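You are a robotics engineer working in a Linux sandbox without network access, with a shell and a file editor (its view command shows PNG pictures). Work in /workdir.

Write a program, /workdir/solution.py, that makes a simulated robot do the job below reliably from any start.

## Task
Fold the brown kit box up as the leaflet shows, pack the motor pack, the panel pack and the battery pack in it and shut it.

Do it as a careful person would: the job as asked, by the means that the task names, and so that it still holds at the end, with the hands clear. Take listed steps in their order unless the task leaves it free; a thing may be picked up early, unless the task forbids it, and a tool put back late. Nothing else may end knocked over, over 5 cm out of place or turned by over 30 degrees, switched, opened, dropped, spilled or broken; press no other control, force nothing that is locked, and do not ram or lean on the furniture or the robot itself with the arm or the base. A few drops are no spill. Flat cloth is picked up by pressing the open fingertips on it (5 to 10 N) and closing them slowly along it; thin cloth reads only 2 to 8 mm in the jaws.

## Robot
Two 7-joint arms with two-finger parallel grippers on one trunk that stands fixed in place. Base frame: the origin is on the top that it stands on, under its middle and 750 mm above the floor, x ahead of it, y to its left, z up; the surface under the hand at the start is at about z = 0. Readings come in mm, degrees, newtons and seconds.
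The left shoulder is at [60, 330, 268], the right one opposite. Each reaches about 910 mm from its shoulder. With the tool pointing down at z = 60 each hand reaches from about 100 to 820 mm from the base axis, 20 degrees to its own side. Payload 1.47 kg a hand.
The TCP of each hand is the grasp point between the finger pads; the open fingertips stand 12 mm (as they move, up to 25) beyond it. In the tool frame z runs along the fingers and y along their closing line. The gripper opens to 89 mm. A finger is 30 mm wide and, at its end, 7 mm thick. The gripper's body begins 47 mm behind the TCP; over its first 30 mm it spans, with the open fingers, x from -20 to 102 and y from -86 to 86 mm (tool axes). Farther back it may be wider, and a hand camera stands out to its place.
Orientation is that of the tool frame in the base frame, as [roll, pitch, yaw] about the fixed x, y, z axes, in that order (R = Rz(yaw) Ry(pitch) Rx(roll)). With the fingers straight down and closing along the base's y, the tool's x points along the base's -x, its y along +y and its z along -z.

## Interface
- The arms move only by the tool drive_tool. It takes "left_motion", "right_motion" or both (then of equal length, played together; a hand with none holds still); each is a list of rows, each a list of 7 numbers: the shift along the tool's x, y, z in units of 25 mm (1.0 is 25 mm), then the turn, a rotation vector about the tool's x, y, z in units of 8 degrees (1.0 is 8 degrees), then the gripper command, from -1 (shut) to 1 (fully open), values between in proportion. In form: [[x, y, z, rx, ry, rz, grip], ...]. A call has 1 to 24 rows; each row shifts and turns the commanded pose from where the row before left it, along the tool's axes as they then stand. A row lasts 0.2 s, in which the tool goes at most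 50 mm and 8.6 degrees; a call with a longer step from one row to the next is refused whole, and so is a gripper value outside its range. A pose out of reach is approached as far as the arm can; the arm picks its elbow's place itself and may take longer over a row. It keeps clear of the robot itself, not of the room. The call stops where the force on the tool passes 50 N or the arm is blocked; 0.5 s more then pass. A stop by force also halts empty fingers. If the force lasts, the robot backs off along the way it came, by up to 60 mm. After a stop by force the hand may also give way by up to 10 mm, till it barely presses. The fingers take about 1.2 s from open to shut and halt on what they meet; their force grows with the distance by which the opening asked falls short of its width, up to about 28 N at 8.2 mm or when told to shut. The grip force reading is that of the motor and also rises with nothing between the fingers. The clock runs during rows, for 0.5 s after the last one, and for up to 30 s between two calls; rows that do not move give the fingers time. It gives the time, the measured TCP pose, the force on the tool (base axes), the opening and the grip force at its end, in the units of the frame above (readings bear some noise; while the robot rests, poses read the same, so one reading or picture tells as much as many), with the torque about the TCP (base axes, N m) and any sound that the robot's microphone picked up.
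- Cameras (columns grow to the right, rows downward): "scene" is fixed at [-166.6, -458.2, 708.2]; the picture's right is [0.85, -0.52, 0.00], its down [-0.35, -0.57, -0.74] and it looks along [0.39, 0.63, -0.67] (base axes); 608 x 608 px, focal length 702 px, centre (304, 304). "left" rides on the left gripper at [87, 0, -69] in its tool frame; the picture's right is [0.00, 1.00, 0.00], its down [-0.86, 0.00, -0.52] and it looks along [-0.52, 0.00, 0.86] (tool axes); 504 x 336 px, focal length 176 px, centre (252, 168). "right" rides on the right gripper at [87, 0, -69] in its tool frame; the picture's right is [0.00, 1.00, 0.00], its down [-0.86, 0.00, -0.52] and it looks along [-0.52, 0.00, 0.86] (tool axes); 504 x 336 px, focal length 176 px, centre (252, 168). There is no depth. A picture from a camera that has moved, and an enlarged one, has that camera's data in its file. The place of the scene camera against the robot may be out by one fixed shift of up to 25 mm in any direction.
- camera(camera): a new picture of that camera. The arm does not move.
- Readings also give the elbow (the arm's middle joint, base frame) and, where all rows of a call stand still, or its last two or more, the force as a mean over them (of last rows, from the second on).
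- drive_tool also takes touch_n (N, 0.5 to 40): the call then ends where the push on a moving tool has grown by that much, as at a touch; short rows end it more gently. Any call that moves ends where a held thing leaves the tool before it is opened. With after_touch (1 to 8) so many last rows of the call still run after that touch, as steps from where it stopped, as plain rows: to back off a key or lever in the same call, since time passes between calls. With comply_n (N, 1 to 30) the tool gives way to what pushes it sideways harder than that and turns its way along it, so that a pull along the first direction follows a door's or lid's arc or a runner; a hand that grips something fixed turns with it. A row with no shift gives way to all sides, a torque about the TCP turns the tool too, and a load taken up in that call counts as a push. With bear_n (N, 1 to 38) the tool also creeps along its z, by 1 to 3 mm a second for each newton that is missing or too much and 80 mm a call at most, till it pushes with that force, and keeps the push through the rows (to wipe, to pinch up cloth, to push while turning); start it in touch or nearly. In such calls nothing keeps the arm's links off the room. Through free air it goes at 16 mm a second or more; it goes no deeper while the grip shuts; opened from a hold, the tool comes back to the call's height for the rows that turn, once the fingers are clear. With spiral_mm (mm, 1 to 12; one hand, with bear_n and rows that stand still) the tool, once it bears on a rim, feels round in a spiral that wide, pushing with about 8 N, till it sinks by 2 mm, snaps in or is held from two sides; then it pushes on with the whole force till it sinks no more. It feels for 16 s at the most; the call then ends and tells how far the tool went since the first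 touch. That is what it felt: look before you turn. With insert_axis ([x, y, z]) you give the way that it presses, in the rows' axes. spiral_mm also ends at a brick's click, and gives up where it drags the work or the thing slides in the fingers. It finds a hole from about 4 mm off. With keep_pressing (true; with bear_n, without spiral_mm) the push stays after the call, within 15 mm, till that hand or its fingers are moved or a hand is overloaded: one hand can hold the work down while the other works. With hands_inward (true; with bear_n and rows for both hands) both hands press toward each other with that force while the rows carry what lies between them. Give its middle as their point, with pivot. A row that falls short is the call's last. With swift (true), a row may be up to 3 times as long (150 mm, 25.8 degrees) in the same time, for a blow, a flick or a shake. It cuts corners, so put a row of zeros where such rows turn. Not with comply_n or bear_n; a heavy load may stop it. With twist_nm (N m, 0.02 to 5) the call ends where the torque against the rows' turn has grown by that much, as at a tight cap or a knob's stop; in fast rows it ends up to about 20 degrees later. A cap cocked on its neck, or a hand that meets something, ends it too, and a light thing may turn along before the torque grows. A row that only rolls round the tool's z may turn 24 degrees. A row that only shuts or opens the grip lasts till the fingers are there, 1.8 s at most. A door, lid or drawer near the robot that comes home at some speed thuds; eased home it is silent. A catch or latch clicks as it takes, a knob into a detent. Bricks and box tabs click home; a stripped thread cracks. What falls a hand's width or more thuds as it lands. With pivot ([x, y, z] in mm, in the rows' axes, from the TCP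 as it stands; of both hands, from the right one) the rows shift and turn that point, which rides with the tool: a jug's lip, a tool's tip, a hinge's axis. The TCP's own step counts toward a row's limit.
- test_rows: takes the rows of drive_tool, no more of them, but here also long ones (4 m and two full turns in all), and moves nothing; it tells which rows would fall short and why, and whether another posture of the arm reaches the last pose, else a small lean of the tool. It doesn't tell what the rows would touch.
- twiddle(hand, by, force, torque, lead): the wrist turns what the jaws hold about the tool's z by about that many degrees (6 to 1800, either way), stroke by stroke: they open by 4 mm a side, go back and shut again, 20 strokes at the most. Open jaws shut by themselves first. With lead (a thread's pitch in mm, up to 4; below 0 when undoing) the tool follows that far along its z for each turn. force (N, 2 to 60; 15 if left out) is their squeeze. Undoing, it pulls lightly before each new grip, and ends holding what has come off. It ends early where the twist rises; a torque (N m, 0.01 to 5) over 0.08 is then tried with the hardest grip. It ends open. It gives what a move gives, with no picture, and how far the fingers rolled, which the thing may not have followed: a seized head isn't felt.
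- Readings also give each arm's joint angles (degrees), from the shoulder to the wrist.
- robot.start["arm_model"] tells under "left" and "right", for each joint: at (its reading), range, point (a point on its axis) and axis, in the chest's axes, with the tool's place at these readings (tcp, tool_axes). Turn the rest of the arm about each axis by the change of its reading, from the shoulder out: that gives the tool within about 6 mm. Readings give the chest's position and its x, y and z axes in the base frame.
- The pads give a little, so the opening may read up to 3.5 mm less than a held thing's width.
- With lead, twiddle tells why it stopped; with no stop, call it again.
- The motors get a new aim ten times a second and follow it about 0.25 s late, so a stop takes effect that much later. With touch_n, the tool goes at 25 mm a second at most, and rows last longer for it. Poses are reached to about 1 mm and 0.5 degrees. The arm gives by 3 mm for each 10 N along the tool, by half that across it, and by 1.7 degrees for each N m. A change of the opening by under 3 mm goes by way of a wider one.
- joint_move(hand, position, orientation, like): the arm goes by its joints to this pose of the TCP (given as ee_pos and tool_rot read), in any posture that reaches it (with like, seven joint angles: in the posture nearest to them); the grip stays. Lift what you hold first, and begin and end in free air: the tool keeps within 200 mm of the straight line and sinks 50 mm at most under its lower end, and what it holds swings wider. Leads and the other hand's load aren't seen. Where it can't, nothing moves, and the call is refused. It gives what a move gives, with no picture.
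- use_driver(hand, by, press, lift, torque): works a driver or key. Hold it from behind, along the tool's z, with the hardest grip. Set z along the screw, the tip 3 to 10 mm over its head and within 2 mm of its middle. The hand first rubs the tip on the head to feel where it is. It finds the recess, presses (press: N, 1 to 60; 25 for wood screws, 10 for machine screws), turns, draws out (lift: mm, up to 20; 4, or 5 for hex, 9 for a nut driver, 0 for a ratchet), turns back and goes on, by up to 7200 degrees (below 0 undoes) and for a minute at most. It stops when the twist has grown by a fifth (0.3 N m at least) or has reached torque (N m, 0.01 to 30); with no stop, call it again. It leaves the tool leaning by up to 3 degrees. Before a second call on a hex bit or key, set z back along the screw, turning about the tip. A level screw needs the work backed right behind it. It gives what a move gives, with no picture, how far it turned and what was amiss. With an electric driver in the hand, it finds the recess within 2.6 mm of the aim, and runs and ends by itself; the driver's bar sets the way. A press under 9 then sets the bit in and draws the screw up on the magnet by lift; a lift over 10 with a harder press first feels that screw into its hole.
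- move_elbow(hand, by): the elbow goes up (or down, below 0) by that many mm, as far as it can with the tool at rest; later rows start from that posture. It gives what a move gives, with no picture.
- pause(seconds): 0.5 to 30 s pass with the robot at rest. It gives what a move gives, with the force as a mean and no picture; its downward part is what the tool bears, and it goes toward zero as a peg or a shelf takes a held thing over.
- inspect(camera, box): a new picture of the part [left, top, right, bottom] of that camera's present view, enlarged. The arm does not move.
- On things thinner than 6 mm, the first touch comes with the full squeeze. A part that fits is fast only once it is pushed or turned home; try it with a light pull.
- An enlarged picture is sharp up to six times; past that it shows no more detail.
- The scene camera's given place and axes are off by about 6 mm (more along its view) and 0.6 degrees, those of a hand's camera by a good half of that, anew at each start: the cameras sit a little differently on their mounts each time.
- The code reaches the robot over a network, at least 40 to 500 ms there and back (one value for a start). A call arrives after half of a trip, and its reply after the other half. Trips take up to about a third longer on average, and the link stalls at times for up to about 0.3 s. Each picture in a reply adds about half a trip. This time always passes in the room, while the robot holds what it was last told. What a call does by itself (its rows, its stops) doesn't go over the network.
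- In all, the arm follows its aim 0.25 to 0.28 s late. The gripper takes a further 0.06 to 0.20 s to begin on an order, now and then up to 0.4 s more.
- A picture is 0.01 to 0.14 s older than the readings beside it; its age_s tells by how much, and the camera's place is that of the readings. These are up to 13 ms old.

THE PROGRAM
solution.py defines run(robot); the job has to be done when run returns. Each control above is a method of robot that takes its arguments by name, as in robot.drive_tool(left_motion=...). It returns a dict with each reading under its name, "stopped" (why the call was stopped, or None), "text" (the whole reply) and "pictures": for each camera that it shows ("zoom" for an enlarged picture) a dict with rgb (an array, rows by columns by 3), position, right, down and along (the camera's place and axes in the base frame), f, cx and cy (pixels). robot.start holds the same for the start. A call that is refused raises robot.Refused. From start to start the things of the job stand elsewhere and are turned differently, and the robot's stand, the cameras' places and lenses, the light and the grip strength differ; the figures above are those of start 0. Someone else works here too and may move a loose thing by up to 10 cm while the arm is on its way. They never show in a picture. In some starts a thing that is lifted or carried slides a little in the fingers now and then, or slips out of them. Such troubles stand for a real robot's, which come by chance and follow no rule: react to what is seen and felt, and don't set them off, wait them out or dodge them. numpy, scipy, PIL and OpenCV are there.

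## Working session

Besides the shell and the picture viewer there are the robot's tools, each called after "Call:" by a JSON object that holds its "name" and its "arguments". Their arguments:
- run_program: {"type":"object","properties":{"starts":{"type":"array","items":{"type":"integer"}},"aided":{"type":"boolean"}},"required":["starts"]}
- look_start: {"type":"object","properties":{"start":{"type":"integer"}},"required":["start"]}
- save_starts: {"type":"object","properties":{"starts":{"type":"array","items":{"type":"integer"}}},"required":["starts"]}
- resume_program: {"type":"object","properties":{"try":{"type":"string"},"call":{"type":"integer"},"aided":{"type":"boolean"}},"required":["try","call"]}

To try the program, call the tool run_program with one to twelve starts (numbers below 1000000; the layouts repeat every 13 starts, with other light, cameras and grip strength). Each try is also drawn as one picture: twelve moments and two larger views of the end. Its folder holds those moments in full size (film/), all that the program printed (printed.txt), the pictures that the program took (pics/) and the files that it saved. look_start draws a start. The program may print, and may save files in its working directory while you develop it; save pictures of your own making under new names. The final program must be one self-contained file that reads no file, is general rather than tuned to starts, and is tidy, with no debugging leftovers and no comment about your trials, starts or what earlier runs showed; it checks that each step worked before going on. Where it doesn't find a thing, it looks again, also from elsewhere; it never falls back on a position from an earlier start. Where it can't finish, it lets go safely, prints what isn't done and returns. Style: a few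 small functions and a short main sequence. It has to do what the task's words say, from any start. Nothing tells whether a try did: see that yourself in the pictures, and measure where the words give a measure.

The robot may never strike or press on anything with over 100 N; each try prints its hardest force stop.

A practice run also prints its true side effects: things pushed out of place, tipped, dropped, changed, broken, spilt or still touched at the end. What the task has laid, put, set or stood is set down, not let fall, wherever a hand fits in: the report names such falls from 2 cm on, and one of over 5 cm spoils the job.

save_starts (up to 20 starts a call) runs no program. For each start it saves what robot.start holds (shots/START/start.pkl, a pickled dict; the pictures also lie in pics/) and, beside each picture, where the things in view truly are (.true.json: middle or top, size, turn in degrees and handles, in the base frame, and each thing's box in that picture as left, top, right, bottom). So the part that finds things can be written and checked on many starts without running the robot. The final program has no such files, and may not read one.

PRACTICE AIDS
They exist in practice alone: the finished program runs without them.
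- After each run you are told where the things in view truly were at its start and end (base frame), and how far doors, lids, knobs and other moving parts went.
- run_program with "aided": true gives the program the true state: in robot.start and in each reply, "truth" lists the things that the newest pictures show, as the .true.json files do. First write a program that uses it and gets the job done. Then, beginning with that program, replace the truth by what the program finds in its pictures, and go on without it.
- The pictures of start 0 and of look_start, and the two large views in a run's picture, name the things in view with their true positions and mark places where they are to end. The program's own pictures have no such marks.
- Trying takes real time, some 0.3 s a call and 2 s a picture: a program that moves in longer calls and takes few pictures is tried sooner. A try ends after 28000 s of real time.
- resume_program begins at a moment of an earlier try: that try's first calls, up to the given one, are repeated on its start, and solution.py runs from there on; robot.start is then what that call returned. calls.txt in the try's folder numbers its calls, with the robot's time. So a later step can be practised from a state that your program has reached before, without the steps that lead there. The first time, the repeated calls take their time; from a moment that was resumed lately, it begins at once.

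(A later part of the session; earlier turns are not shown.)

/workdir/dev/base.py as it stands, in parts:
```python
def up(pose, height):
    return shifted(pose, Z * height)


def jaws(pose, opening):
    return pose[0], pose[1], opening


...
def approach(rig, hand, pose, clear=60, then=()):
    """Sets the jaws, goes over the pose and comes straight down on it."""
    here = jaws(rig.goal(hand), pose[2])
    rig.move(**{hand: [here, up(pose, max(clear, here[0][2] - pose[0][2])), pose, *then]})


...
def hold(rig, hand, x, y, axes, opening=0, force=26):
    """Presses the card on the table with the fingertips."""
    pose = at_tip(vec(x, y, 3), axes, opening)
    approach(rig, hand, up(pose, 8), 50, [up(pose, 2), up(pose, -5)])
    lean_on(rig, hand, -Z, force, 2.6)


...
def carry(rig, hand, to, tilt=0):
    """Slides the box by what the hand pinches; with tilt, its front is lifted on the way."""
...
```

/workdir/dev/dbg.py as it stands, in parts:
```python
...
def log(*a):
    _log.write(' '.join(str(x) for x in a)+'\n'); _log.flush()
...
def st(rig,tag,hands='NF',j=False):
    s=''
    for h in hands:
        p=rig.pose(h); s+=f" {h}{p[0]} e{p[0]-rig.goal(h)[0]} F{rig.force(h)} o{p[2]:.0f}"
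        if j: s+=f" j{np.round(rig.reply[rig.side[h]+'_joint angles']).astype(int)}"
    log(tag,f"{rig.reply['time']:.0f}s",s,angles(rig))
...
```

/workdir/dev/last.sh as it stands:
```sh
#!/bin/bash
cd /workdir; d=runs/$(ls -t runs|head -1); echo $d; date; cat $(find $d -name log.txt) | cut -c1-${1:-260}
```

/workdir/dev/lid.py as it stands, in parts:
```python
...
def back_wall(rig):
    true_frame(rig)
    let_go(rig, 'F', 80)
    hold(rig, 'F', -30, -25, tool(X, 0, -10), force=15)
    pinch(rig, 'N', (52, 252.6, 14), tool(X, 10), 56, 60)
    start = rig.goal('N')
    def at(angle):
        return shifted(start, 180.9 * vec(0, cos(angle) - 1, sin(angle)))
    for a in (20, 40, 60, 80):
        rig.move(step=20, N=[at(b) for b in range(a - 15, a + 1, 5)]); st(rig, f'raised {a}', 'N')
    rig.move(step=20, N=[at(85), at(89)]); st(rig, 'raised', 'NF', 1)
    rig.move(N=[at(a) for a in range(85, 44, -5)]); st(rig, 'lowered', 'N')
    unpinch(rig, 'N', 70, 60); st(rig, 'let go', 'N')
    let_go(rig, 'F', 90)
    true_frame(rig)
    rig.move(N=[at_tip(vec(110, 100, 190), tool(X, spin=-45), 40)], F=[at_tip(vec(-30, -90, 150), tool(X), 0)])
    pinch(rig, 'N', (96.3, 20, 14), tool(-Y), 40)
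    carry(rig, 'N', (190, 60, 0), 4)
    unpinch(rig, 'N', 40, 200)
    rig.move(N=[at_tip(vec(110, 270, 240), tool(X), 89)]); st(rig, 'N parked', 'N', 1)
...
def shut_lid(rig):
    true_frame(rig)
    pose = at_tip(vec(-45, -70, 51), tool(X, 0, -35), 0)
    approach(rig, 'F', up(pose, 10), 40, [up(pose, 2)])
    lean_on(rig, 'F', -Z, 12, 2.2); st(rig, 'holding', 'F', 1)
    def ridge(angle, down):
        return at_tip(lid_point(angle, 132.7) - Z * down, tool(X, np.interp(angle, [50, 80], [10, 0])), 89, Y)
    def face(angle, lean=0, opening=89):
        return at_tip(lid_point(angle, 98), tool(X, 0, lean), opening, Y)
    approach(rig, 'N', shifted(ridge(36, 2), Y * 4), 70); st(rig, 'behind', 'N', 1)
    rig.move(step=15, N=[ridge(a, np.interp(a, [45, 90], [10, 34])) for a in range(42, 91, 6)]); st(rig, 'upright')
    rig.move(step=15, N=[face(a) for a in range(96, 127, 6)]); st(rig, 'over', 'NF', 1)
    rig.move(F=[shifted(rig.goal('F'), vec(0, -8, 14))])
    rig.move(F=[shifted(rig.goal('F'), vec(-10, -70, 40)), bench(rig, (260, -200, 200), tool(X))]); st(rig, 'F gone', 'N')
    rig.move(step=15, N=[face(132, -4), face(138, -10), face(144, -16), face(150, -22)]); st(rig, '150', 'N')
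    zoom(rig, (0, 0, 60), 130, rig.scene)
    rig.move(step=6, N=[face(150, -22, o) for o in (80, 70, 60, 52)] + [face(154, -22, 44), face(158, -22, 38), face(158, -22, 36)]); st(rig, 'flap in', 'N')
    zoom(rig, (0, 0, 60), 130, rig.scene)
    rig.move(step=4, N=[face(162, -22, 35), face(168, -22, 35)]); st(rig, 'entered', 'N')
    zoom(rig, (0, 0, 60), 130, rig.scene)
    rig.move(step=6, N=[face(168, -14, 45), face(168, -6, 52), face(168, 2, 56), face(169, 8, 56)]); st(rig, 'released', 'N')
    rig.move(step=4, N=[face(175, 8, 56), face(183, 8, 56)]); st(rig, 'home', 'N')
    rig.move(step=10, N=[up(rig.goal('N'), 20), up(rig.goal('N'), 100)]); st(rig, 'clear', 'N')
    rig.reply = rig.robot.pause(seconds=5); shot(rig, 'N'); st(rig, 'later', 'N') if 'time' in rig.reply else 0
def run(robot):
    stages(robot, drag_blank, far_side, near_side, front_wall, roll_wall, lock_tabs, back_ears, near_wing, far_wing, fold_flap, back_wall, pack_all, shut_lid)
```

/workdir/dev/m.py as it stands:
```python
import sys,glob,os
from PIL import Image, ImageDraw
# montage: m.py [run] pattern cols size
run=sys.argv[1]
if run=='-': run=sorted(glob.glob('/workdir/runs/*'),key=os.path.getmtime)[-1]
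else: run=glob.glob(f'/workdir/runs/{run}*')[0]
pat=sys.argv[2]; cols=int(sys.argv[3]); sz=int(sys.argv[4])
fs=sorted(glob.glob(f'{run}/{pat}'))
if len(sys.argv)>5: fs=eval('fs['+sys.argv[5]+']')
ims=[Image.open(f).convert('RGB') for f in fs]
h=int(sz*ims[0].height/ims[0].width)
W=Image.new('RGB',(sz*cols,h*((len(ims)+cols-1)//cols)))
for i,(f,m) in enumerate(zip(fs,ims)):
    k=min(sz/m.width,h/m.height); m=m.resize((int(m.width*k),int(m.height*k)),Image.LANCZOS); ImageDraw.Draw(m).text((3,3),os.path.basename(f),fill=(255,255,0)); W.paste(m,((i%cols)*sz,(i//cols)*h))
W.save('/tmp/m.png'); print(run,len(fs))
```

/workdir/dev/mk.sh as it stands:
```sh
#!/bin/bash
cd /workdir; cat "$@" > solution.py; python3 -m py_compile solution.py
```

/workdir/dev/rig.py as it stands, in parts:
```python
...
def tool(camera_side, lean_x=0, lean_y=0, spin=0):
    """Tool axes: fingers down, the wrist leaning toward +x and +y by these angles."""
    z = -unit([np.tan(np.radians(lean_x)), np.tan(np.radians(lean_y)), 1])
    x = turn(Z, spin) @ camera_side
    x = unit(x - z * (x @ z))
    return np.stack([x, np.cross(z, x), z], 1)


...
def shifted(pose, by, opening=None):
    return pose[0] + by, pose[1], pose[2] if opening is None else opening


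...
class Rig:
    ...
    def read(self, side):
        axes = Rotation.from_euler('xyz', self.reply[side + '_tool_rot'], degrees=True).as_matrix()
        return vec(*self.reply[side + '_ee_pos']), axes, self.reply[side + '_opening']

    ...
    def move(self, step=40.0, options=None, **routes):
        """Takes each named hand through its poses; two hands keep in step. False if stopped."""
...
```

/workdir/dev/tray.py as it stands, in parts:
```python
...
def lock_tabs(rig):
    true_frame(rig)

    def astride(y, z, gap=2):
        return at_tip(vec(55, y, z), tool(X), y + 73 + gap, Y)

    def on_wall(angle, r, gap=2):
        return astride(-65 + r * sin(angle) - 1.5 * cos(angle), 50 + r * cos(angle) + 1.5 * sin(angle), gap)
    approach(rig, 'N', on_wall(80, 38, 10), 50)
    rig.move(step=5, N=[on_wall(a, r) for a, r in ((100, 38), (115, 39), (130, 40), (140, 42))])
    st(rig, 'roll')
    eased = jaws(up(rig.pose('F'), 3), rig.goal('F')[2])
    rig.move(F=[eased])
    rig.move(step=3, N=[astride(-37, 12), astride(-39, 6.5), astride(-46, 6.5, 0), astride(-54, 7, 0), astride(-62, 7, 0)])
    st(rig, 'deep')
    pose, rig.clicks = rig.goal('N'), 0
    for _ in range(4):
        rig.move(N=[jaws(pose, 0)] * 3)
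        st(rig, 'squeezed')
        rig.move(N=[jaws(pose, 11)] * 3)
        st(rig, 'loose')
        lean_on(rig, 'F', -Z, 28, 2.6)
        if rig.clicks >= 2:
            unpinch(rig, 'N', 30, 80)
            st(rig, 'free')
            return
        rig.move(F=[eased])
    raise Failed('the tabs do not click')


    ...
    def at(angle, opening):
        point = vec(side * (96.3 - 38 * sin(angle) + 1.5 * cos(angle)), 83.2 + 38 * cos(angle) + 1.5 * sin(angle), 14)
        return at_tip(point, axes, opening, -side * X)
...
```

```bash
cd /workdir; dev/last.sh 400 | grep keys;  dev/last.sh 250 | sed 's/ e\[[^]]*\]//g' | sed -n '/front_wall done/,$p'
```

```text
keys ['stopped', 'text', 'time', 'left_ee_pos', 'left_tool_rot', 'left_contact_force', 'left_ft_torque', 'left_opening', 'left_gripper_force', 'left_joint angles', 'left_elbow', 'right_ee_pos', 'right_tool_rot', 'right_contact_force', 'right_ft_torque', 'right_opening', 'right_gripper_force', 'right_joint angles', 'right_elbow', "left joints allow a turn about the tool's z of", "right joints allow
==== front_wall done, calls 69
pinched 147s  N[96.2 35.4 38.2] F[ 0.7 -0.6  0.4] o3 j[ 68 -18 -44 168 -27  28 148] fw=37 iw=25 nfe=74 fbe=76 ffe=85 fs=89 wt=6 box[0 0 2] 0 t0
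before 150s  F[ -35.5 -179.1   80. ] F[-0.6  0.5  0.2] o0 fw=37 iw=25 nfe=74 fbe=76 ffe=85 fs=90 wt=6 box[0 0 2] 0 t0
up 153s  F[-45.9 -75.6  91.2] F[ 1.3 -2.4  0.9] o20 fw=90 iw=32 nfe=96 ns=68 fbe=76 ffe=90 fs=90 wt=10 box[-2  2  2] -1 t0
astride 155s  F[-82.  -73.   62.9] F[ 1.  -2.3  4.6] o89 fw=90 iw=39 nbe=-11 nfe=98 ns=69 fbe=76 ffe=90 fs=90 wt=12 box[-2  2  2] -1 t0
side in 156s  F[-73.1 -71.7  69.5] F[-1.1 -1.6  3.9] o67 fw=90 iw=49 nbe=-11 nfe=90 ns=90 fbe=76 ffe=90 fs=90 wt=15 box[-1  1  2] -1 t0
press 158s  F[-71.2 -65.6  67.8] F[-2.2 -8.6 14.2] o66 fw=91 iw=53 nbe=-11 nfe=91 ns=90 fbe=76 ffe=90 fs=90 wt=37 box[-1  3  2] -1 t0
==== roll_wall done, calls 78
roll 167s  N[ 55.4 -55.9  42.8] F[-0.1  0.4  2.7] o39 F[-70.3 -69.2  65.1] F[-0.4  0.6  4.6] o64 fw=88 iw=61 nbe=-11 nfe=90 ns=90 fbe=76 ffe=90 fs=88 wt=79 box[0 0 2] 0 t0
   ! 81 stopped in row 1 (right hand): the held thing left the tool; the commanded pose is now the measured one
deep 173s  N[ 55.5 -67.1  32.4] F[1.6 3.7 8.1] o19 F[-70.5 -70.5  67.5] F[-1.  -0.6 -0.3] o63 fw=89 iw=88 nbe=-11 nfe=90 ns=90 fbe=76 ffe=90 fs=89 wt=80 box[ 1 -3  2] 0 t0
squeezed 174s  N[ 55.6 -67.3  32.4] F[-0.8  2.4  6.7] o19 F[-70.4 -70.4  67.5] F[ 0.  -0.8 -1.4] o63 fw=89 iw=89 nbe=-11 nfe=90 ns=90 fbe=76 ffe=90 fs=89 wt=79 box[ 1 -3  2] 0 t0
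loose 176s  N[ 55.7 -67.5  32.7] F[ 0.1 -1.5  1. ] o16 F[-70.4 -70.3  67.5] F[ 0.1  0.9 -0.2] o63 fw=89 iw=99 nbe=-11 nfe=90 ns=90 fbe=76 ffe=90 fs=88 wt=73 box[ 0 -2  2] 0 t0
lean 179s  F[-67.8 -67.9  62.2] F[-1.2 -9.1 27.3] o69 fw=90 iw=102 nbe=-11 nfe=90 ns=90 fbe=76 ffe=91 fs=88 wt=70 box[ 0 -1  2] 0 t0
   ! 90 stopped in row 1 (right hand): the held thing left the tool; the commanded pose is now the measured one
squeezed 182s  N[ 55.4 -67.7  32.5] F[0.3 0.3 0.8] o9 F[-70.6 -69.4  67.1] F[-1.   0.2 -0.1] o63 fw=90 iw=110 nbe=-11 nfe=90 ns=90 fbe=76 ffe=90 fs=88 wt=70 box[0 1 2] 0 t0
loose 184s  N[ 55.  -67.1  32.5] F[-0.1  1.2 -1.2] o12 F[-70.5 -69.4  67.2] F[ 1.  -0.  -0.7] o63 fw=90 iw=107 nbe=-11 nfe=90 ns=90 fbe=76 ffe=90 fs=88 wt=72 box[0 0 2] 0 t0
   ! 94 heard: click, click
lean 188s  F[-68.1 -66.6  60.8] F[-0.  -9.7 27.7] o68 fw=91 iw=93 nbe=-11 nfe=90 ns=90 fbe=76 ffe=90 fs=89 wt=86 box[0 1 2] 0 t0
free 189s  N[ 55.8 -65.8 112.8] F[ 0.9 -0.1 -0.2] o30 F[-67.9 -66.6  60.7] F[ 0.3 -9.5 26.5] o68 fw=90 iw=92 nbe=-11 nfe=90 ns=90 fbe=76 ffe=90 fs=89 wt=87 box[0 1 2] 0 t0
==== lock_tabs done, calls 98
behind 194s  N[ 87.9 108.1  36.9] F[ 0.  -0.6 -0.5] o44 j[ 74 -68 -80 172 -77  70 -18] fw=90 iw=92 nfe=90 ns=90 fbe=76 ffe=90 fs=89 wt=87 box[0 0 2] 0 t0
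squeezed 197s  N[94.8 46.3 38.5] F[-2.5  7.1  2.2] o8 j[ 97 -62 -82 164 -75  66  -5] fw=90 iw=92 nbe=-11 nfe=90 ns=90 fbe=172 ffe=90 fs=89 wt=87 box[1 0 2] 0 t0
   ! 102 stopped in row 1 (right hand): the held thing left the tool; the commanded pose is now the measured one
carried 204s  N[95.5 44.7 38.5] F[0.8 1.7 4.3] o8 j[127 -58 -88 153 -72  63   6] fw=89 iw=92 nbe=-11 nfe=90 ns=90 fbe=172 ffe=90 fs=90 wt=87 box[ 1 -2  2] 1 t0
beside 208s  F[-107.8   92.3   40.5] F[-0.1 -0.6  0.6] o0 j[ 87  16   1 137   1  15  -3] iw=92 nbe=9 ns=90 fbe=172 ffe=90 fs=90 wt=87 box[ 1 -2  2] 1 t0
ear in 212s  F[-70.5  50.8  40. ] F[ 0.8 -0.5 -1. ] o0 j[ 82  14   1 134   0  32  -7] fw=89 iw=92 nbe=153 nfe=90 ns=90 fbe=172 ffe=90 fs=90 wt=87 box[ 1 -3  2] 1 t0
ear out 214s  F[-74.1 100.8  95.8] F[0.1 0.5 0.4] o0 iw=92 nbe=78 ns=90 fbe=172 ffe=90 fs=90 wt=87 box[ 1 -3  2] 1 t0
behind 216s  F[-87.5 104.4  39.3] F[-0.1  0.3  0.1] o43 j[ 85  19   1 131   1  22  -6] iw=92 nbe=78 ns=90 fbe=172 ffe=90 fs=90 wt=87 box[ 1 -3  2] 1 t0
squeezed 220s  F[-94.9  43.5  37.9] F[ 0.2  4.1 -0.1] o7 j[ 84  10   2 144   2  17  -7] iw=92 nbe=172 nfe=90 ns=89 fbe=172 ffe=90 fs=90 wt=87 box[ 1 -5  2] 2 t0
ear left 224s  F[-86.8 101.7  96.2] F[0.1 0.4 0.7] o44 iw=92 nbe=93 ns=89 fbe=172 ffe=90 fs=90 wt=87 box[ 2 -4  2] 2 t0
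carried 228s  N[96.  43.7 41. ] F[-0.5  2.9  6.6] o8 j[147 -58 -93 144 -72  62  14] bw=4 fw=89 iw=92 nbe=93 ns=89 fbe=172 ffe=90 fs=90 wt=87 box[ 3 -6  6] 2 t4
lean 230s  F[-37.3  10.7  30.7] F[ 0.2 -8.9 27. ] o0 bw=3 fw=89 iw=92 nbe=93 nfe=90 ns=89 fbe=172 ffe=90 fs=90 wt=87 box[ 3 -6  6] 2 t3
ear left 234s  N[ 87.1 107.1  97.8] F[-0.6 -0.2 -0.3] o44 bw=2 fw=89 iw=92 nbe=93 nfe=90 ns=89 fbe=104 ffe=90 fs=90 wt=87 box[ 3 -4  6] 2 t2
==== back_ears done, calls 118
lean 241s  N[ 63.8 185.   28.6] F[-7.9  8.1 30.4] o0 bw=2 fw=89 iw=92 nbe=93 nfe=90 ns=89 fbe=103 wt=87 box[0 0 7] 0 t3
table 245s  F[-118.2  183.5   28.8] F[-0.5 -0.6  3.9] o45 j[ 88  18   1 138 -26  10  21] bw=2 nbe=93 ns=89 fbe=103 ffe=90 fs=90 box[0 0 7] 0 t3
lean 250s  F[-107.5  183.    28.3] F[-12.7  -1.8   2.1] o47 bw=2 nbe=93 ns=89 fbe=103 ffe=90 fs=89 box[ 2 -1  7] 0 t3
  high 4.3 off 2.6 more 12.6
first 251s  F[-99.7 182.4  48.2] F[-12.1  -2.2   2.2] o47 bw=2 nbe=93 nlw=31 ns=89 fbe=103 ffe=90 fs=89 box[ 5 -2  7] 0 t3
  off 1.7
released 252s  F[-110.9  182.8   29.3] F[-0.2 -0.1  0.3] o44 bw=2 nbe=93 nlw=11 ns=89 fbe=103 ffe=90 fs=89 box[ 5 -2  7] 0 t3
folded 259s  F[-56.8 184.8  36.2] F[-6.4 -4.7 13.8] o25 j[ 94  18 -10 135 -42  14  30] bw=2 nbe=93 nlw=172 ns=89 fbe=103 ffe=90 fs=89 box[ 5 -2  7] 0 t3
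lean 259s  F[-56.8 184.8  36.2] F[-6.4 -4.7 13.8] o25 bw=2 nbe=93 nlw=172 ns=89 fbe=103 ffe=90 fs=89 box[ 5 -2  7] 0 t3
left 262s  F[-86.3 183.1 125. ] F[ 0.3 -0.4 -0.6] o40 bw=2 nbe=93 nlw=93 ns=89 fbe=103 ffe=90 fs=89 box[ 5 -2  7] 0 t3
==== near_wing done, calls 133
lean 270s  F[-55.9 186.3  27.7] F[ -0.2 -12.8  25.8] o0 bw=2 nbe=93 nfe=90 nlw=93 ns=89 lid=2 fbe=103 fs=89 box[-1  1  7] 0 t3
table 275s  N[121.5 191.6  24.8] F[1.2 2.  6.3] o46 j[111 -66 -90 156 -75  69  -4] bw=2 nbe=93 nfe=90 nlw=93 ns=89 lid=2 fbe=103 fs=89 box[-1  1  7] 0 t3
lean 279s  N[105.8 191.8  25.4] F[12.9  1.6  1.1] o48 bw=2 nbe=93 nfe=90 nlw=93 ns=89 lid=2 fbe=103 fs=89 box[-4  3  7] 0 t3
  high -0.5 off 4.4 more 13.9
first 280s  N[ 97.2 192.1  46.9] F[11.5  3.1  2.8] o48 nbe=93 nfe=90 nlw=93 ns=89 lid=2 fbe=103 flw=34 fs=89 box[-7  4  7] -1 t3
  off 2.5
released 282s  N[110.5 191.2  25.4] F[-0.5  1.4  4.5] o46 nbe=93 nfe=90 nlw=93 ns=89 lid=2 fbe=103 flw=12 fs=89 box[-7  4  7] -1 t3
folded 288s  N[ 54.6 190.7  33.4] F[3.4 2.1 7.1] o25 j[110 -69 -88 161 -65  71  -4] nbe=93 nfe=90 nlw=93 ns=89 lid=2 fbe=103 flw=172 fs=89 box[-7  4  7] -1 t3
lean 289s  N[ 55.1 190.8  32.9] F[4.9 1.3 9.4] o25 nbe=93 nfe=90 nlw=93 ns=89 lid=2 fbe=103 flw=172 fs=89 box[-7  4  7] -1 t3
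left 292s  N[ 84.1 191.  126.6] F[ 0.   0.1 -0.4] o40 nbe=93 nfe=90 nlw=93 ns=89 lid=2 fbe=103 flw=94 fs=89 box[-7  4  7] -1 t3
==== far_wing done, calls 151
N over 295s  N[ 74.4 300.3 142.1] F[ 0.6  0.4 -0.2] o45 j[ 67 -70 -51 164 -39  86  55] nbe=93 nfe=90 nlw=93 ns=89 lid=2 fbe=103 flw=94 fs=89 box[0 0 7] 0 t3
lean 300s  F[ 41.9 130.4  26.6] F[-3.5 -8.9 24.9] o0 iw=92 nbe=93 nlw=93 ns=89 lid=2 fbe=103 ffe=90 flw=94 fs=89 box[0 0 7] 1 t3
table 302s  N[ 55.3 279.9  27.2] F[-2.9  1.2  8.9] o46 j[ 68 -58 -78 176 -63  60  56] iw=92 nbe=93 nlw=93 ns=89 lid=2 fbe=103 ffe=90 flw=94 fs=89 box[0 0 7] 1 t3
lean 304s  N[ 56.  270.3  27.2] F[-0.1 15.   1. ] o48 iw=92 nbe=93 nlw=93 ns=89 lid=2 fbe=103 ffe=90 flw=94 fs=89 box[0 0 7] 1 t3
  high 2.3 off 0.3 more 7.0
first 306s  N[ 56.  263.5  48.9] F[ 0.9 13.5  3.9] o48 iw=92 nbe=93 nlw=93 ns=89 lid=2 lf=33 fbe=103 ffe=90 flw=94 fs=89 box[0 0 7] 0 t3
  off 0.7
released 308s  N[ 56.3 275.4  28. ] F[ 0.5 -0.2  0.8] o45 iw=92 nbe=93 nlw=93 ns=89 lid=2 lf=12 fbe=103 ffe=90 flw=94 fs=89 box[0 0 7] 0 t3
folded 313s  N[ 56.3 227.2  47.9] F[0.8 4.4 1.2] o24 j[ 72 -63 -80 176 -60  55  58] iw=92 nbe=93 nlw=93 ns=89 lid=2 lf=142 fbe=103 ffe=90 flw=94 fs=89 box[0 0 7] 0 t3
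left 315s  N[ 54.7 249.7 126. ] F[ 0.9 -0.   0.1] o39 iw=92 nbe=93 nlw=93 ns=89 lid=2 lf=73 fbe=103 ffe=90 flw=94 fs=89 box[0 1 7] 1 t3
==== fold_flap done, calls 163
lean 323s  F[-30.1 -29.6  30.6] F[-10.3  -9.9  31.2] o0 fw=89 iw=92 nbe=93 nfe=90 ns=89 lf=73 ffe=90 flw=94 fs=89 wt=87 box[1 0 7] 0 t3
pinched 328s  N[ 56.8 254.5  38.8] F[-0.4  6.2  2.2] o3 j[ 77 -50 -70 173 -54  57  65] fw=89 iw=92 nbe=93 nfe=90 ns=89 lf=90 ffe=90 flw=94 fs=89 wt=87 box[2 2 7] 0 t3
raised 20 329s  N[ 55.4 243.4  99.1] F[-2.7  2.5  0. ] o3 fw=89 iw=92 nbe=93 nfe=90 ns=89 lid=10 lf=68 ffe=90 flw=94 fs=89 wt=87 box[2 2 7] 0 t3
raised 40 330s  N[ 56.  211.7 153.7] F[-3.2  2.9  0.6] o3 bw=29 fw=89 iw=92 nbe=93 nfe=90 ns=89 lid=14 lf=47 ffe=90 flw=94 wt=87 box[3 2 7] -1 t3
raised 60 332s  N[ 54.9 164.7 194.1] F[-2.8  1.2 -0.2] o3 bw=51 fw=89 iw=92 nbe=93 nfe=90 ns=89 lid=11 lf=28 ffe=90 flw=94 wt=87 box[4 3 7] -1 t3
raised 80 333s  N[ 54.2 103.6 215.8] F[-3.3  1.4  0. ] o3 bw=73 fw=89 iw=92 nbe=93 nfe=90 ns=89 lid=10 lf=7 ffe=90 flw=94 wt=87 box[4 3 7] -1 t3
raised 334s  N[ 53.5  76.4 218.6] F[-4.3  1.3 -1.3] o3 j[108 -37 -47 141 -17  72  75] F[-27.  -26.8  30.8] F[ 2.8 -3.3 23.2] o0 j[ 65 -10  14 172  31   7  47] bw=83 fw=89 iw=92 nbe=93 nfe=90 ns=89 lid=9 ffe=90 flw=94 
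lowered 337s  N[ 57.7 201.4 167.5] F[0.4 3.8 2.9] o3 bw=43 fw=89 iw=92 nbe=93 nfe=90 ns=89 lid=3 lf=44 ffe=90 flw=94 wt=87 box[4 4 7] -1 t3
let go 340s  N[ 58.5 201.2 224.7] F[-0.2 -0.2 -0.2] o70 bw=32 fw=89 iw=92 nbe=93 nfe=90 ns=89 lf=42 fbe=103 ffe=90 fs=89 wt=87 box[4 4 7] -1 t3
pinched 348s  N[96.3 18.7 39.7] F[ 0.3 -0.3  0.6] o3 j[ 156  -40 -101  140  -58   48    9] bw=30 fw=89 iw=92 nbe=93 nfe=90 fbe=103 ffe=90 flw=94 fs=89 wt=87 box[0 0 6] 0 t4
carried 350s  N[98.  18.3 39.6] F[ 4.2 -2.4 -2.4] o3 j[133 -39 -92 151 -61  46   0] bw=36 fw=89 iw=92 nbe=93 nfe=90 fbe=103 ffe=90 flw=94 fs=91 wt=87 box[1 2 7] -2 t4
N parked 356s  N[111.2 269.2 254.8] F[-0.1  0.2  0.2] o88 j[ 62 -70 -39 148 -36  95  43] fw=89 iw=92 nfe=90 ns=89 lf=42 ffe=90 flw=94 fs=91 wt=87 box[3 3 2] -3 t0
==== back_wall done, calls 182
pinched 364s  F[  89.5 -199.    42.3] F[ 0.5  0.5 -0.5] o51 j[ 66 -13 -28 166 -15  26 -56] fw=89 iw=92 nfe=90 lf=42 fbe=103 ffe=90 flw=94 fs=91 wt=87 box[0 0 2] 0 t0
over 367s  F[-44.1   1.4  41.5] F[-0.5 -0.4 -0.1] o51 j[ 79   9  -2 142   1  29 -10] bw=32 fw=89 iw=92 nbe=93 nfe=90 ns=89 lf=42 fbe=103 ffe=90 fs=91 wt=87 box[0 0 2] 0 t0
down 368s  F[-42.7   1.   37.8] F[ 0.4 -0.5 -0.2] o51 bw=32 fw=89 iw=92 nbe=93 nfe=90 ns=89 lf=42 fbe=103 ffe=90 fs=91 wt=87 box[1 1 2] 0 t0
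panel pack [-42.2   2.8  12. ] -93.0 0
pinched 378s  F[  17.5 -226.3   46.8] F[1.3 0.1 2.4] o39 j[ 65 -32 -23 179 -22  33 -53] fw=89 iw=92 nfe=90 ns=89 lf=42 ffe=90 flw=94 fs=91 wt=87 box[1 1 2] 0 t0
over 382s  F[ 34.3 -23.   44.9] F[ 0.7 -0.6 -0.1] o39 j[ 55   8  10 143  -3  30  71] bw=32 fw=89 iw=92 nbe=93 nfe=90 ns=89 lf=42 fbe=103 ffe=90 fs=91 wt=87 box[1 1 2] 0 t0
down 384s  F[ 33.3 -23.3  41.8] F[-0.9 -0.7  0.6] o39 bw=32 fw=89 iw=92 nbe=93 nfe=90 ns=89 lf=42 fbe=103 ffe=90 fs=91 wt=87 box[1 1 2] 0 t0
motor pack [ 31.3 -23.4  17. ] 177.0 0
pinched 393s  F[ 159.2 -166.9   34.9] F[-0.1 -0.1  0.3] o33 j[ 52   3 -14 152   1  25 -83] fw=89 iw=92 nfe=90 lf=42 fbe=103 ffe=90 flw=94 fs=91 wt=87 box[1 1 2] 0 t0
over 398s  F[33.7 26.3 35.5] F[-0.   0.2 -0.4] o33 j[ 65  16   3 133  -2  31  72] bw=32 fw=89 iw=92 nbe=93 nfe=90 ns=89 fbe=103 ffe=90 fs=91 wt=87 box[1 1 2] 0 t0
down 399s  F[33.3 27.2 29.9] F[ 0.4 -0.1 -1. ] o33 bw=32 fw=89 iw=92 nbe=93 nfe=90 ns=89 fbe=103 ffe=90 fs=91 wt=87 box[1 1 2] 0 t0
battery pack [34.6 26.8 13. ] 177.0 0
==== pack_all done, calls 197
lean 407s  F[-46.  -83.3  69.8] F[-1.7 -5.3 15.2] o0 bw=32 fw=90 iw=92 nbe=93 nfe=91 ns=89 lf=42 ffe=90 fs=91 wt=87 box[0 1 2] -1 t0
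holding 407s  F[-46.  -83.3  69.8] F[-1.7 -5.3 15.2] o0 j[ 58 -14  26 164 134  10 -44] bw=32 fw=90 iw=92 nbe=93 nfe=91 ns=89 lf=42 ffe=90 fs=91 wt=87 box[0 1 2] -1 t0
behind 409s  N[ 60.  178.1 128.3] F[ 9.6  7.  22.3] o89 j[ 72 -52 -49 162 -35  72  51] bw=50 fw=90 iw=92 nfe=90 nlw=93 ns=89 lid=-29 lf=51 ffe=90 flw=94 wt=87 box[2 1 2] -2 t1
upright 413s  N[ 49.7  28.1 161. ] F[-0.8 -0.6 -0.5] o88 F[-45.4 -84.5  64.8] F[-1.  -0.1 -0.4] o0 bw=33 fw=89 iw=93 nbe=93 nfe=90 ns=89 fbe=103 ffe=90 flw=94 fs=91 wt=86 box[5 5 2] -4 t0
over 415s  N[ 51.  -29.  141.8] F[-1.1 -0.6  0.6] o88 j[ 99 -21 -40 148 -18  49  69] F[-45.4 -84.5  64.8] F[-0.8 -0.  -0.4] o0 j[ 57 -13  26 164 134  10 -45] bw=32 fw=89 iw=93 nbe=93 nfe=90 ns=89 fbe=103 ffe=90 fs=91 wt=
F gone 418s  N[ 50.7 -28.7 141.7] F[1.1 0.1 0.5] o88 bw=32 fw=89 iw=93 nbe=93 nfe=90 ns=89 fbe=103 ffe=90 flw=94 fs=91 wt=86 box[6 5 2] -5 t0
150 420s  N[ 48.4 -58.4  95.5] F[0.2 0.2 0. ] o88 bw=32 fw=89 iw=93 nbe=93 nfe=90 ns=89 fbe=103 ffe=90 fs=91 wt=86 box[6 5 2] -5 t0
flap in 422s  N[ 50.5 -44.5 103.6] F[0.1 0.  0.1] o36 bw=32 fw=89 iw=93 nbe=93 nfe=90 ns=89 fbe=103 ffe=90 fs=91 wt=86 box[6 5 2] -5 t0
entered 424s  N[ 50.8 -48.8  87.7] F[ 0.1 -0.3  0.5] o34 bw=32 fw=89 iw=93 nbe=93 nfe=90 ns=89 fbe=103 ffe=90 fs=91 wt=86 box[6 5 2] -5 t0
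released 425s  N[ 49.4 -49.   95.9] F[ 0.2  0.2 -0.5] o56 bw=32 fw=89 iw=93 nbe=93 nfe=90 ns=89 fbe=103 ffe=90 fs=91 wt=86 box[6 5 2] -5 t0
home 427s  N[ 50.4 -50.1  71.6] F[0.8 0.1 0.1] o56 bw=32 fw=89 iw=93 nbe=93 nfe=90 ns=89 fbe=103 ffe=90 fs=91 wt=86 box[6 5 2] -5 t0
clear 430s  N[ 50.5 -50.2 171.3] F[ 0.9 -0.2  0.9] o56 bw=32 fw=89 iw=93 nbe=93 nfe=90 ns=89 fbe=103 ffe=90 fs=91 wt=86 box[6 5 2] -5 t0
later 436s  N[ 50.5 -50.2 171. ] F[ 0.3  0.4 -0.3] o56 bw=32 fw=89 iw=93 nbe=93 nfe=90 ns=89 fbe=103 ffe=90 fs=91 wt=86 box[6 5 2] -5 t0
==== shut_lid done, calls 216
```

```bash
cd /workdir
python3 - <<'E'
s=open('dev/lid.py').read()
s=s.replace("approach(rig, 'N', shifted(ridge(36, 2), Y * 4), 70)","approach(rig, 'N', shifted(ridge(30, 4), Y * 18), 70)")
s=s.replace("[ridge(a, np.interp(a, [45, 90], [10, 34])) for a in range(42, 91, 6)]","[ridge(a, np.interp(a, [30, 45, 90], [6, 12, 34])) for a in range(30, 91, 6)]")
s=s[:s.index('def run(')]
open('dev/lid.py','w').write(s)
E
echo 'def run(robot):
    stages(robot, shut_lid)' > dev/r.py
dev/mk.sh dev/rig.py dev/dbg.py dev/base.py dev/tray.py dev/lid.py dev/r.py; cat runs/052_start3/log.txt | grep keys
```

```text
keys ['stopped', 'text', 'time', 'left_ee_pos', 'left_tool_rot', 'left_contact_force', 'left_ft_torque', 'left_opening', 'left_gripper_force', 'left_joint angles', 'left_elbow', 'right_ee_pos', 'right_tool_rot', 'right_contact_force', 'right_ft_torque', 'right_opening', 'right_gripper_force', 'right_joint angles', 'right_elbow', "left joints allow a turn about the tool's z of", "right joints allow a turn about the tool's z of", 'chest position', 'chest axes', 'truth', 'pictures'] []
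```

Call:
{"name": "resume_program", "arguments": {"try": "052_start3", "call": 197, "aided": true}}

```text
start 3: the program ran to its end; ended at 436 s after 25 calls; force stops 0; side effects: none; picture: runs/053_start3/film.png
truly, at the start (base frame, mm): brown kit box middle [174.0, 145.0, 2.0], turned -12.0 degrees; motor pack middle [197.0, -169.0, 22.0], turned -63.0 degrees; brown kit box inside top [174.0, 147.0, 3.0], turned -12.0 degrees; panel pack middle [270.0, -140.0, 17.0], turned -72.0 degrees; battery pack middle [342.0, -111.0, 18.0], turned -60.0 degrees; box leaflet middle [473.0, 211.0, 133.0], turned -81.0 degrees; brown kit box right back ear middle [312.0, 213.0, 2.0], turned to 0.0 degrees (shut 90.0, open 0.0); brown kit box right side middle [292.0, 120.0, 2.0], turned to 0.0 degrees (shut 90.0, open 0.0); brown kit box right lid wing middle [321.0, 307.0, 2.0], turned to 0.0 degrees (shut 90.0, open 0.0); pack board middle [270.0, -140.0, 4.0], turned -68.0 degrees; brown kit box right front ear middle [272.0, 25.0, 2.0], turned to -0.0 degrees (shut 90.0, open 0.0); brown kit box back wall middle [194.0, 239.0, 2.0], turned to -0.0 degrees (shut 90.0, open 0.0); brown kit box lid middle [213.0, 327.0, 2.0], turned to 0.0 degrees (shut 90.0, open 0.0); brown kit box lid flap middle [231.0, 411.0, 2.0], turned to 0.0 degrees (shut 90.0, open 0.0); brown kit box front wall middle [154.0, 52.0, 2.0], turned to -0.0 degrees (shut 90.0, open 0.0); brown kit box wall top middle [148.0, 25.0, 2.0], turned to -0.0 degrees (shut 90.0, open 0.0)
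truly, at the end (base frame, mm): brown kit box middle [304.0, 16.0, 2.0], turned 17.0 degrees; motor pack middle [204.0, -173.0, 22.0], turned -69.0 degrees; brown kit box inside top [303.0, 18.0, 4.0], turned 17.0 degrees; panel pack middle [303.0, -151.0, 17.0], turned -74.0 degrees; battery pack middle [357.0, -141.0, 18.0], turned -67.0 degrees; brown kit box right front ear middle [398.0, -34.0, 33.0], turned to 76.9 degrees (shut 90.0, open 0.0); brown kit box right side middle [403.0, 45.0, 25.0], turned to 72.6 degrees (shut 90.0, open 0.0); brown kit box inner wall middle [334.0, -86.0, 51.0], turned to 63.4 degrees (shut 90.0, open 0.0); brown kit box right back ear middle [358.0, 109.0, 34.0], turned to 78.4 degrees (shut 90.0, open 0.0); brown kit box wall top middle [337.0, -95.0, 28.0], turned to 25.3 degrees (shut 90.0, open 0.0); brown kit box front wall middle [330.0, -73.0, 13.0], turned to 29.3 degrees (shut 90.0, open 0.0); brown kit box back wall middle [277.0, 108.0, 3.0], turned to -0.8 degrees (shut 90.0, open 0.0); brown kit box left front ear middle [223.0, -87.0, 37.0], turned to 74.7 degrees (shut 90.0, open 0.0); pack board middle [279.0, -152.0, 4.0], turned -74.0 degrees; brown kit box left side middle [190.0, -18.0, 12.0], turned to 25.0 degrees (shut 90.0, open 0.0); box leaflet middle [482.0, 213.0, 133.0], turned -80.0 degrees
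truly, parts that move: brown kit box right back ear turns from 90 (shut) to 0 (open) degrees: 0 at the start, -23.3 to 147.8 on the way, 78.4 at the end; brown kit box right side turns from 90 (shut) to 0 (open) degrees: 0 at the start, 0 to 145.8 on the way, 72.6 at the end; brown kit box right lid wing turns from 90 (shut) to 0 (open) degrees: 0 at the start, 0 to 1.7 on the way, 0.7 at the end; brown kit box right front ear turns from 90 (shut) to 0 (open) degrees: -0 at the start, -23.3 to 151.2 on the way, 76.9 at the end; brown kit box back wall turns from 90 (shut) to 0 (open) degrees: -0 at the start, -1 to 2.3 on the way, -0.8 at the end; brown kit box lid turns from 90 (shut) to 0 (open) degrees: 0 at the start, -0.1 to 1.2 on the way, -0.1 at the end; brown kit box lid flap turns from 90 (shut) to 0 (open) degrees: 0 at the start, 0 to 0.1 on the way, 0.1 at the end; brown kit box front wall turns from 90 (shut) to 0 (open) degrees: -0 at the start, -0.3 to 90.7 on the way, 29.3 at the end
```

```bash
cd /workdir; dev/last.sh 300 | sed 's/ e\[[^]]*\]//g' | grep -v keys; python3 dev/m.py - 'pics/*zoom.png' 2 600
```

```text
runs/053_start3
lean 406s  F[-46.1 -82.6  46.4] F[-0.9  1.3  2.2] o0 fw=15 iw=113 nbe=-5 nfe=77 ns=25 fbe=78 ffe=88 fs=73 box[-1 -3  2] 1 t1
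holding 406s  F[-46.1 -82.6  46.4] F[-0.9  1.3  2.2] o0 j[106   2 -64 155  78  34 -45] fw=15 iw=113 nbe=-5 nfe=77 ns=25 fbe=78 ffe=88 fs=73 box[-1 -3  2] 1 t1
behind 408s  N[ 52.5 201.9  99. ] F[-0.4 -0.4 -0.3] o89 j[ 65 -43 -56 162 -34  60  58] fw=16 iw=113 nfe=78 ns=25 fbe=78 ffe=88 box[ 0 -3  2] 1 t1
upright 413s  N[ 49.1  30.8 161.4] F[-0.1  0.9  0.5] o89 F[-46.1 -82.6  46.5] F[0.1 1.3 1.6] o0 fw=16 iw=112 nbe=-4 nfe=78 ns=25 fbe=78 ffe=88 fs=73 box[ 0 -3  2] 1 t1
over 415s  N[ 50.3 -30.3 143.2] F[0.5 0.7 0.1] o89 j[ 94  -5 -49 136  -6  48  66] F[-46.1 -82.6  46.5] F[0.1 1.3 1.6] o0 j[106   2 -64 155  78  34 -45] fw=17 iw=112 nbe=-4 nfe=78 ns=25 fbe=78 ffe=88 fs=73 box[ 0 -3  2] 1 t1
F gone 418s  N[ 50.2 -29.9 142.8] F[ 0.2  0.3 -0.4] o89 fw=29 iw=63 nfe=75 ns=25 fbe=78 ffe=77 fs=73 box[ -6 -36   2] 0 t1
150 419s  N[ 49.7 -57.3  94.9] F[-0.2 -0.3  0.2] o89 fw=29 iw=63 nbe=-4 nfe=75 ns=25 fbe=78 ffe=77 fs=73 box[ -6 -36   2] 0 t1
flap in 421s  N[ 50.4 -44.5 102.2] F[-0.3  0.4 -0.2] o36 fw=29 iw=63 nbe=-4 nfe=75 ns=25 fbe=78 ffe=77 fs=73 box[ -6 -36   2] 0 t1
entered 423s  N[ 49.9 -49.5  88. ] F[-0.4  0.3  1.1] o36 fw=29 iw=63 nbe=-4 nfe=75 ns=25 fbe=78 ffe=77 fs=73 box[ -6 -36   2] 0 t1
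released 425s  N[ 49.2 -48.9  95.5] F[-1.2  0.4  0. ] o56 fw=29 iw=63 nbe=-4 nfe=75 ns=25 fbe=78 ffe=77 fs=73 box[ -6 -36   2] 0 t1
home 427s  N[ 50.9 -50.6  70.9] F[-0.1 -0.2  0.3] o56 fw=29 iw=63 nbe=-4 nfe=75 ns=25 fbe=78 ffe=77 fs=73 box[ -6 -36   2] 0 t1
clear 430s  N[ 51.1 -49.6 171.9] F[-0.1 -0.6 -0.2] o56 fw=29 iw=63 nbe=-4 nfe=75 ns=25 fbe=78 ffe=77 fs=73 box[ -6 -36   2] 0 t1
later 435s  N[ 51.1 -49.6 171.5] F[-0.1  0.4 -0.5] o56 fw=29 iw=63 nfe=75 ns=25 fbe=78 ffe=77 fs=73 wt=25 box[ -6 -36   2] 0 t1
==== shut_lid done, calls 23
/workdir/runs/053_start3 4
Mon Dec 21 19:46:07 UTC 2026
```

```bash
cd /workdir
python3 - <<'E'
s=open('dev/lid.py').read()
s=s.replace("N=[at(85), at(89)]); st(rig, 'raised', 'NF', 1)","N=[at(85), at(90), at(95), *[at(99)] * 10]); st(rig, 'raised', 'NF', 1)")
s=s.replace("range(85, 44, -5)","range(95, 44, -5)")
s=s.replace("""    for a in (20, 40, 60, 80):
        rig.move(step=20, N=[at(b) for b in range(a - 15, a + 1, 5)]); st(rig, f'raised {a}', 'N')
""","""    rig.move(step=20, N=[at(b) for b in range(5, 81, 5)]); st(rig, f'raised', 'N')
""")
s=s.replace("hold(rig, 'F', -30, -25, tool(X, 0, -10), force=15)","hold(rig, 'F', -40, -30, tool(X, 0, -10), force=15)")
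s=s.replace("carry(rig, 'N', (190, 60, 0), 4)","carry(rig, 'N', (183, 38, 0), 3)")
s=s.replace("tool(X, 0, -35)","tool(X, 0, -28)")
open('dev/lid.py','w').write(s)
s=open('dev/tray.py').read()
s=s.replace("N=[astride(-37, 12), astride(-39, 6.5), astride(-46, 6.5, 0), astride(-54, 7, 0), astride(-62, 7, 0)])","N=[astride(-37, 12), astride(-39, 5.5), astride(-46, 5.5, 0), astride(-54, 6.5, 0), astride(-62, 8, 0)])")
s=s.replace("""        rig.move(N=[jaws(pose, 0)] * 3)
        st(rig, 'squeezed')
        rig.move(N=[jaws(pose, 11)] * 3)
""","""        rig.move(N=[jaws(pose, 0), *[jaws(up(pose, 2), 0)] * 3])
        st(rig, 'squeezed')
        rig.move(N=[*[jaws(up(pose, 2), 11)] * 3, jaws(pose, 11)])
""")
open('dev/tray.py','w').write(s)
E
echo 'def run(robot):
    stages(robot, drag_blank, far_side, near_side, front_wall, roll_wall, lock_tabs, back_ears, near_wing, far_wing, fold_flap, back_wall, pack_all, shut_lid)' > dev/r.py
cat > dev/lg.sh <<'E'
#!/bin/bash
# lg.sh run [from-regex] [to-regex] [width]
cd /workdir; d=$(ls -d runs/$1*|head -1); echo "## $d"; grep -v '^keys' $d/log.txt | sed 's/ e\[[^]]*\]//g' | sed -n "/${2:-.}/,/${3:-zzzz}/p" | cut -c1-${4:-230}
E
chmod +x dev/lg.sh
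dev/mk.sh dev/rig.py dev/dbg.py dev/base.py dev/tray.py dev/lid.py dev/r.py
```

```text
(no output)
```

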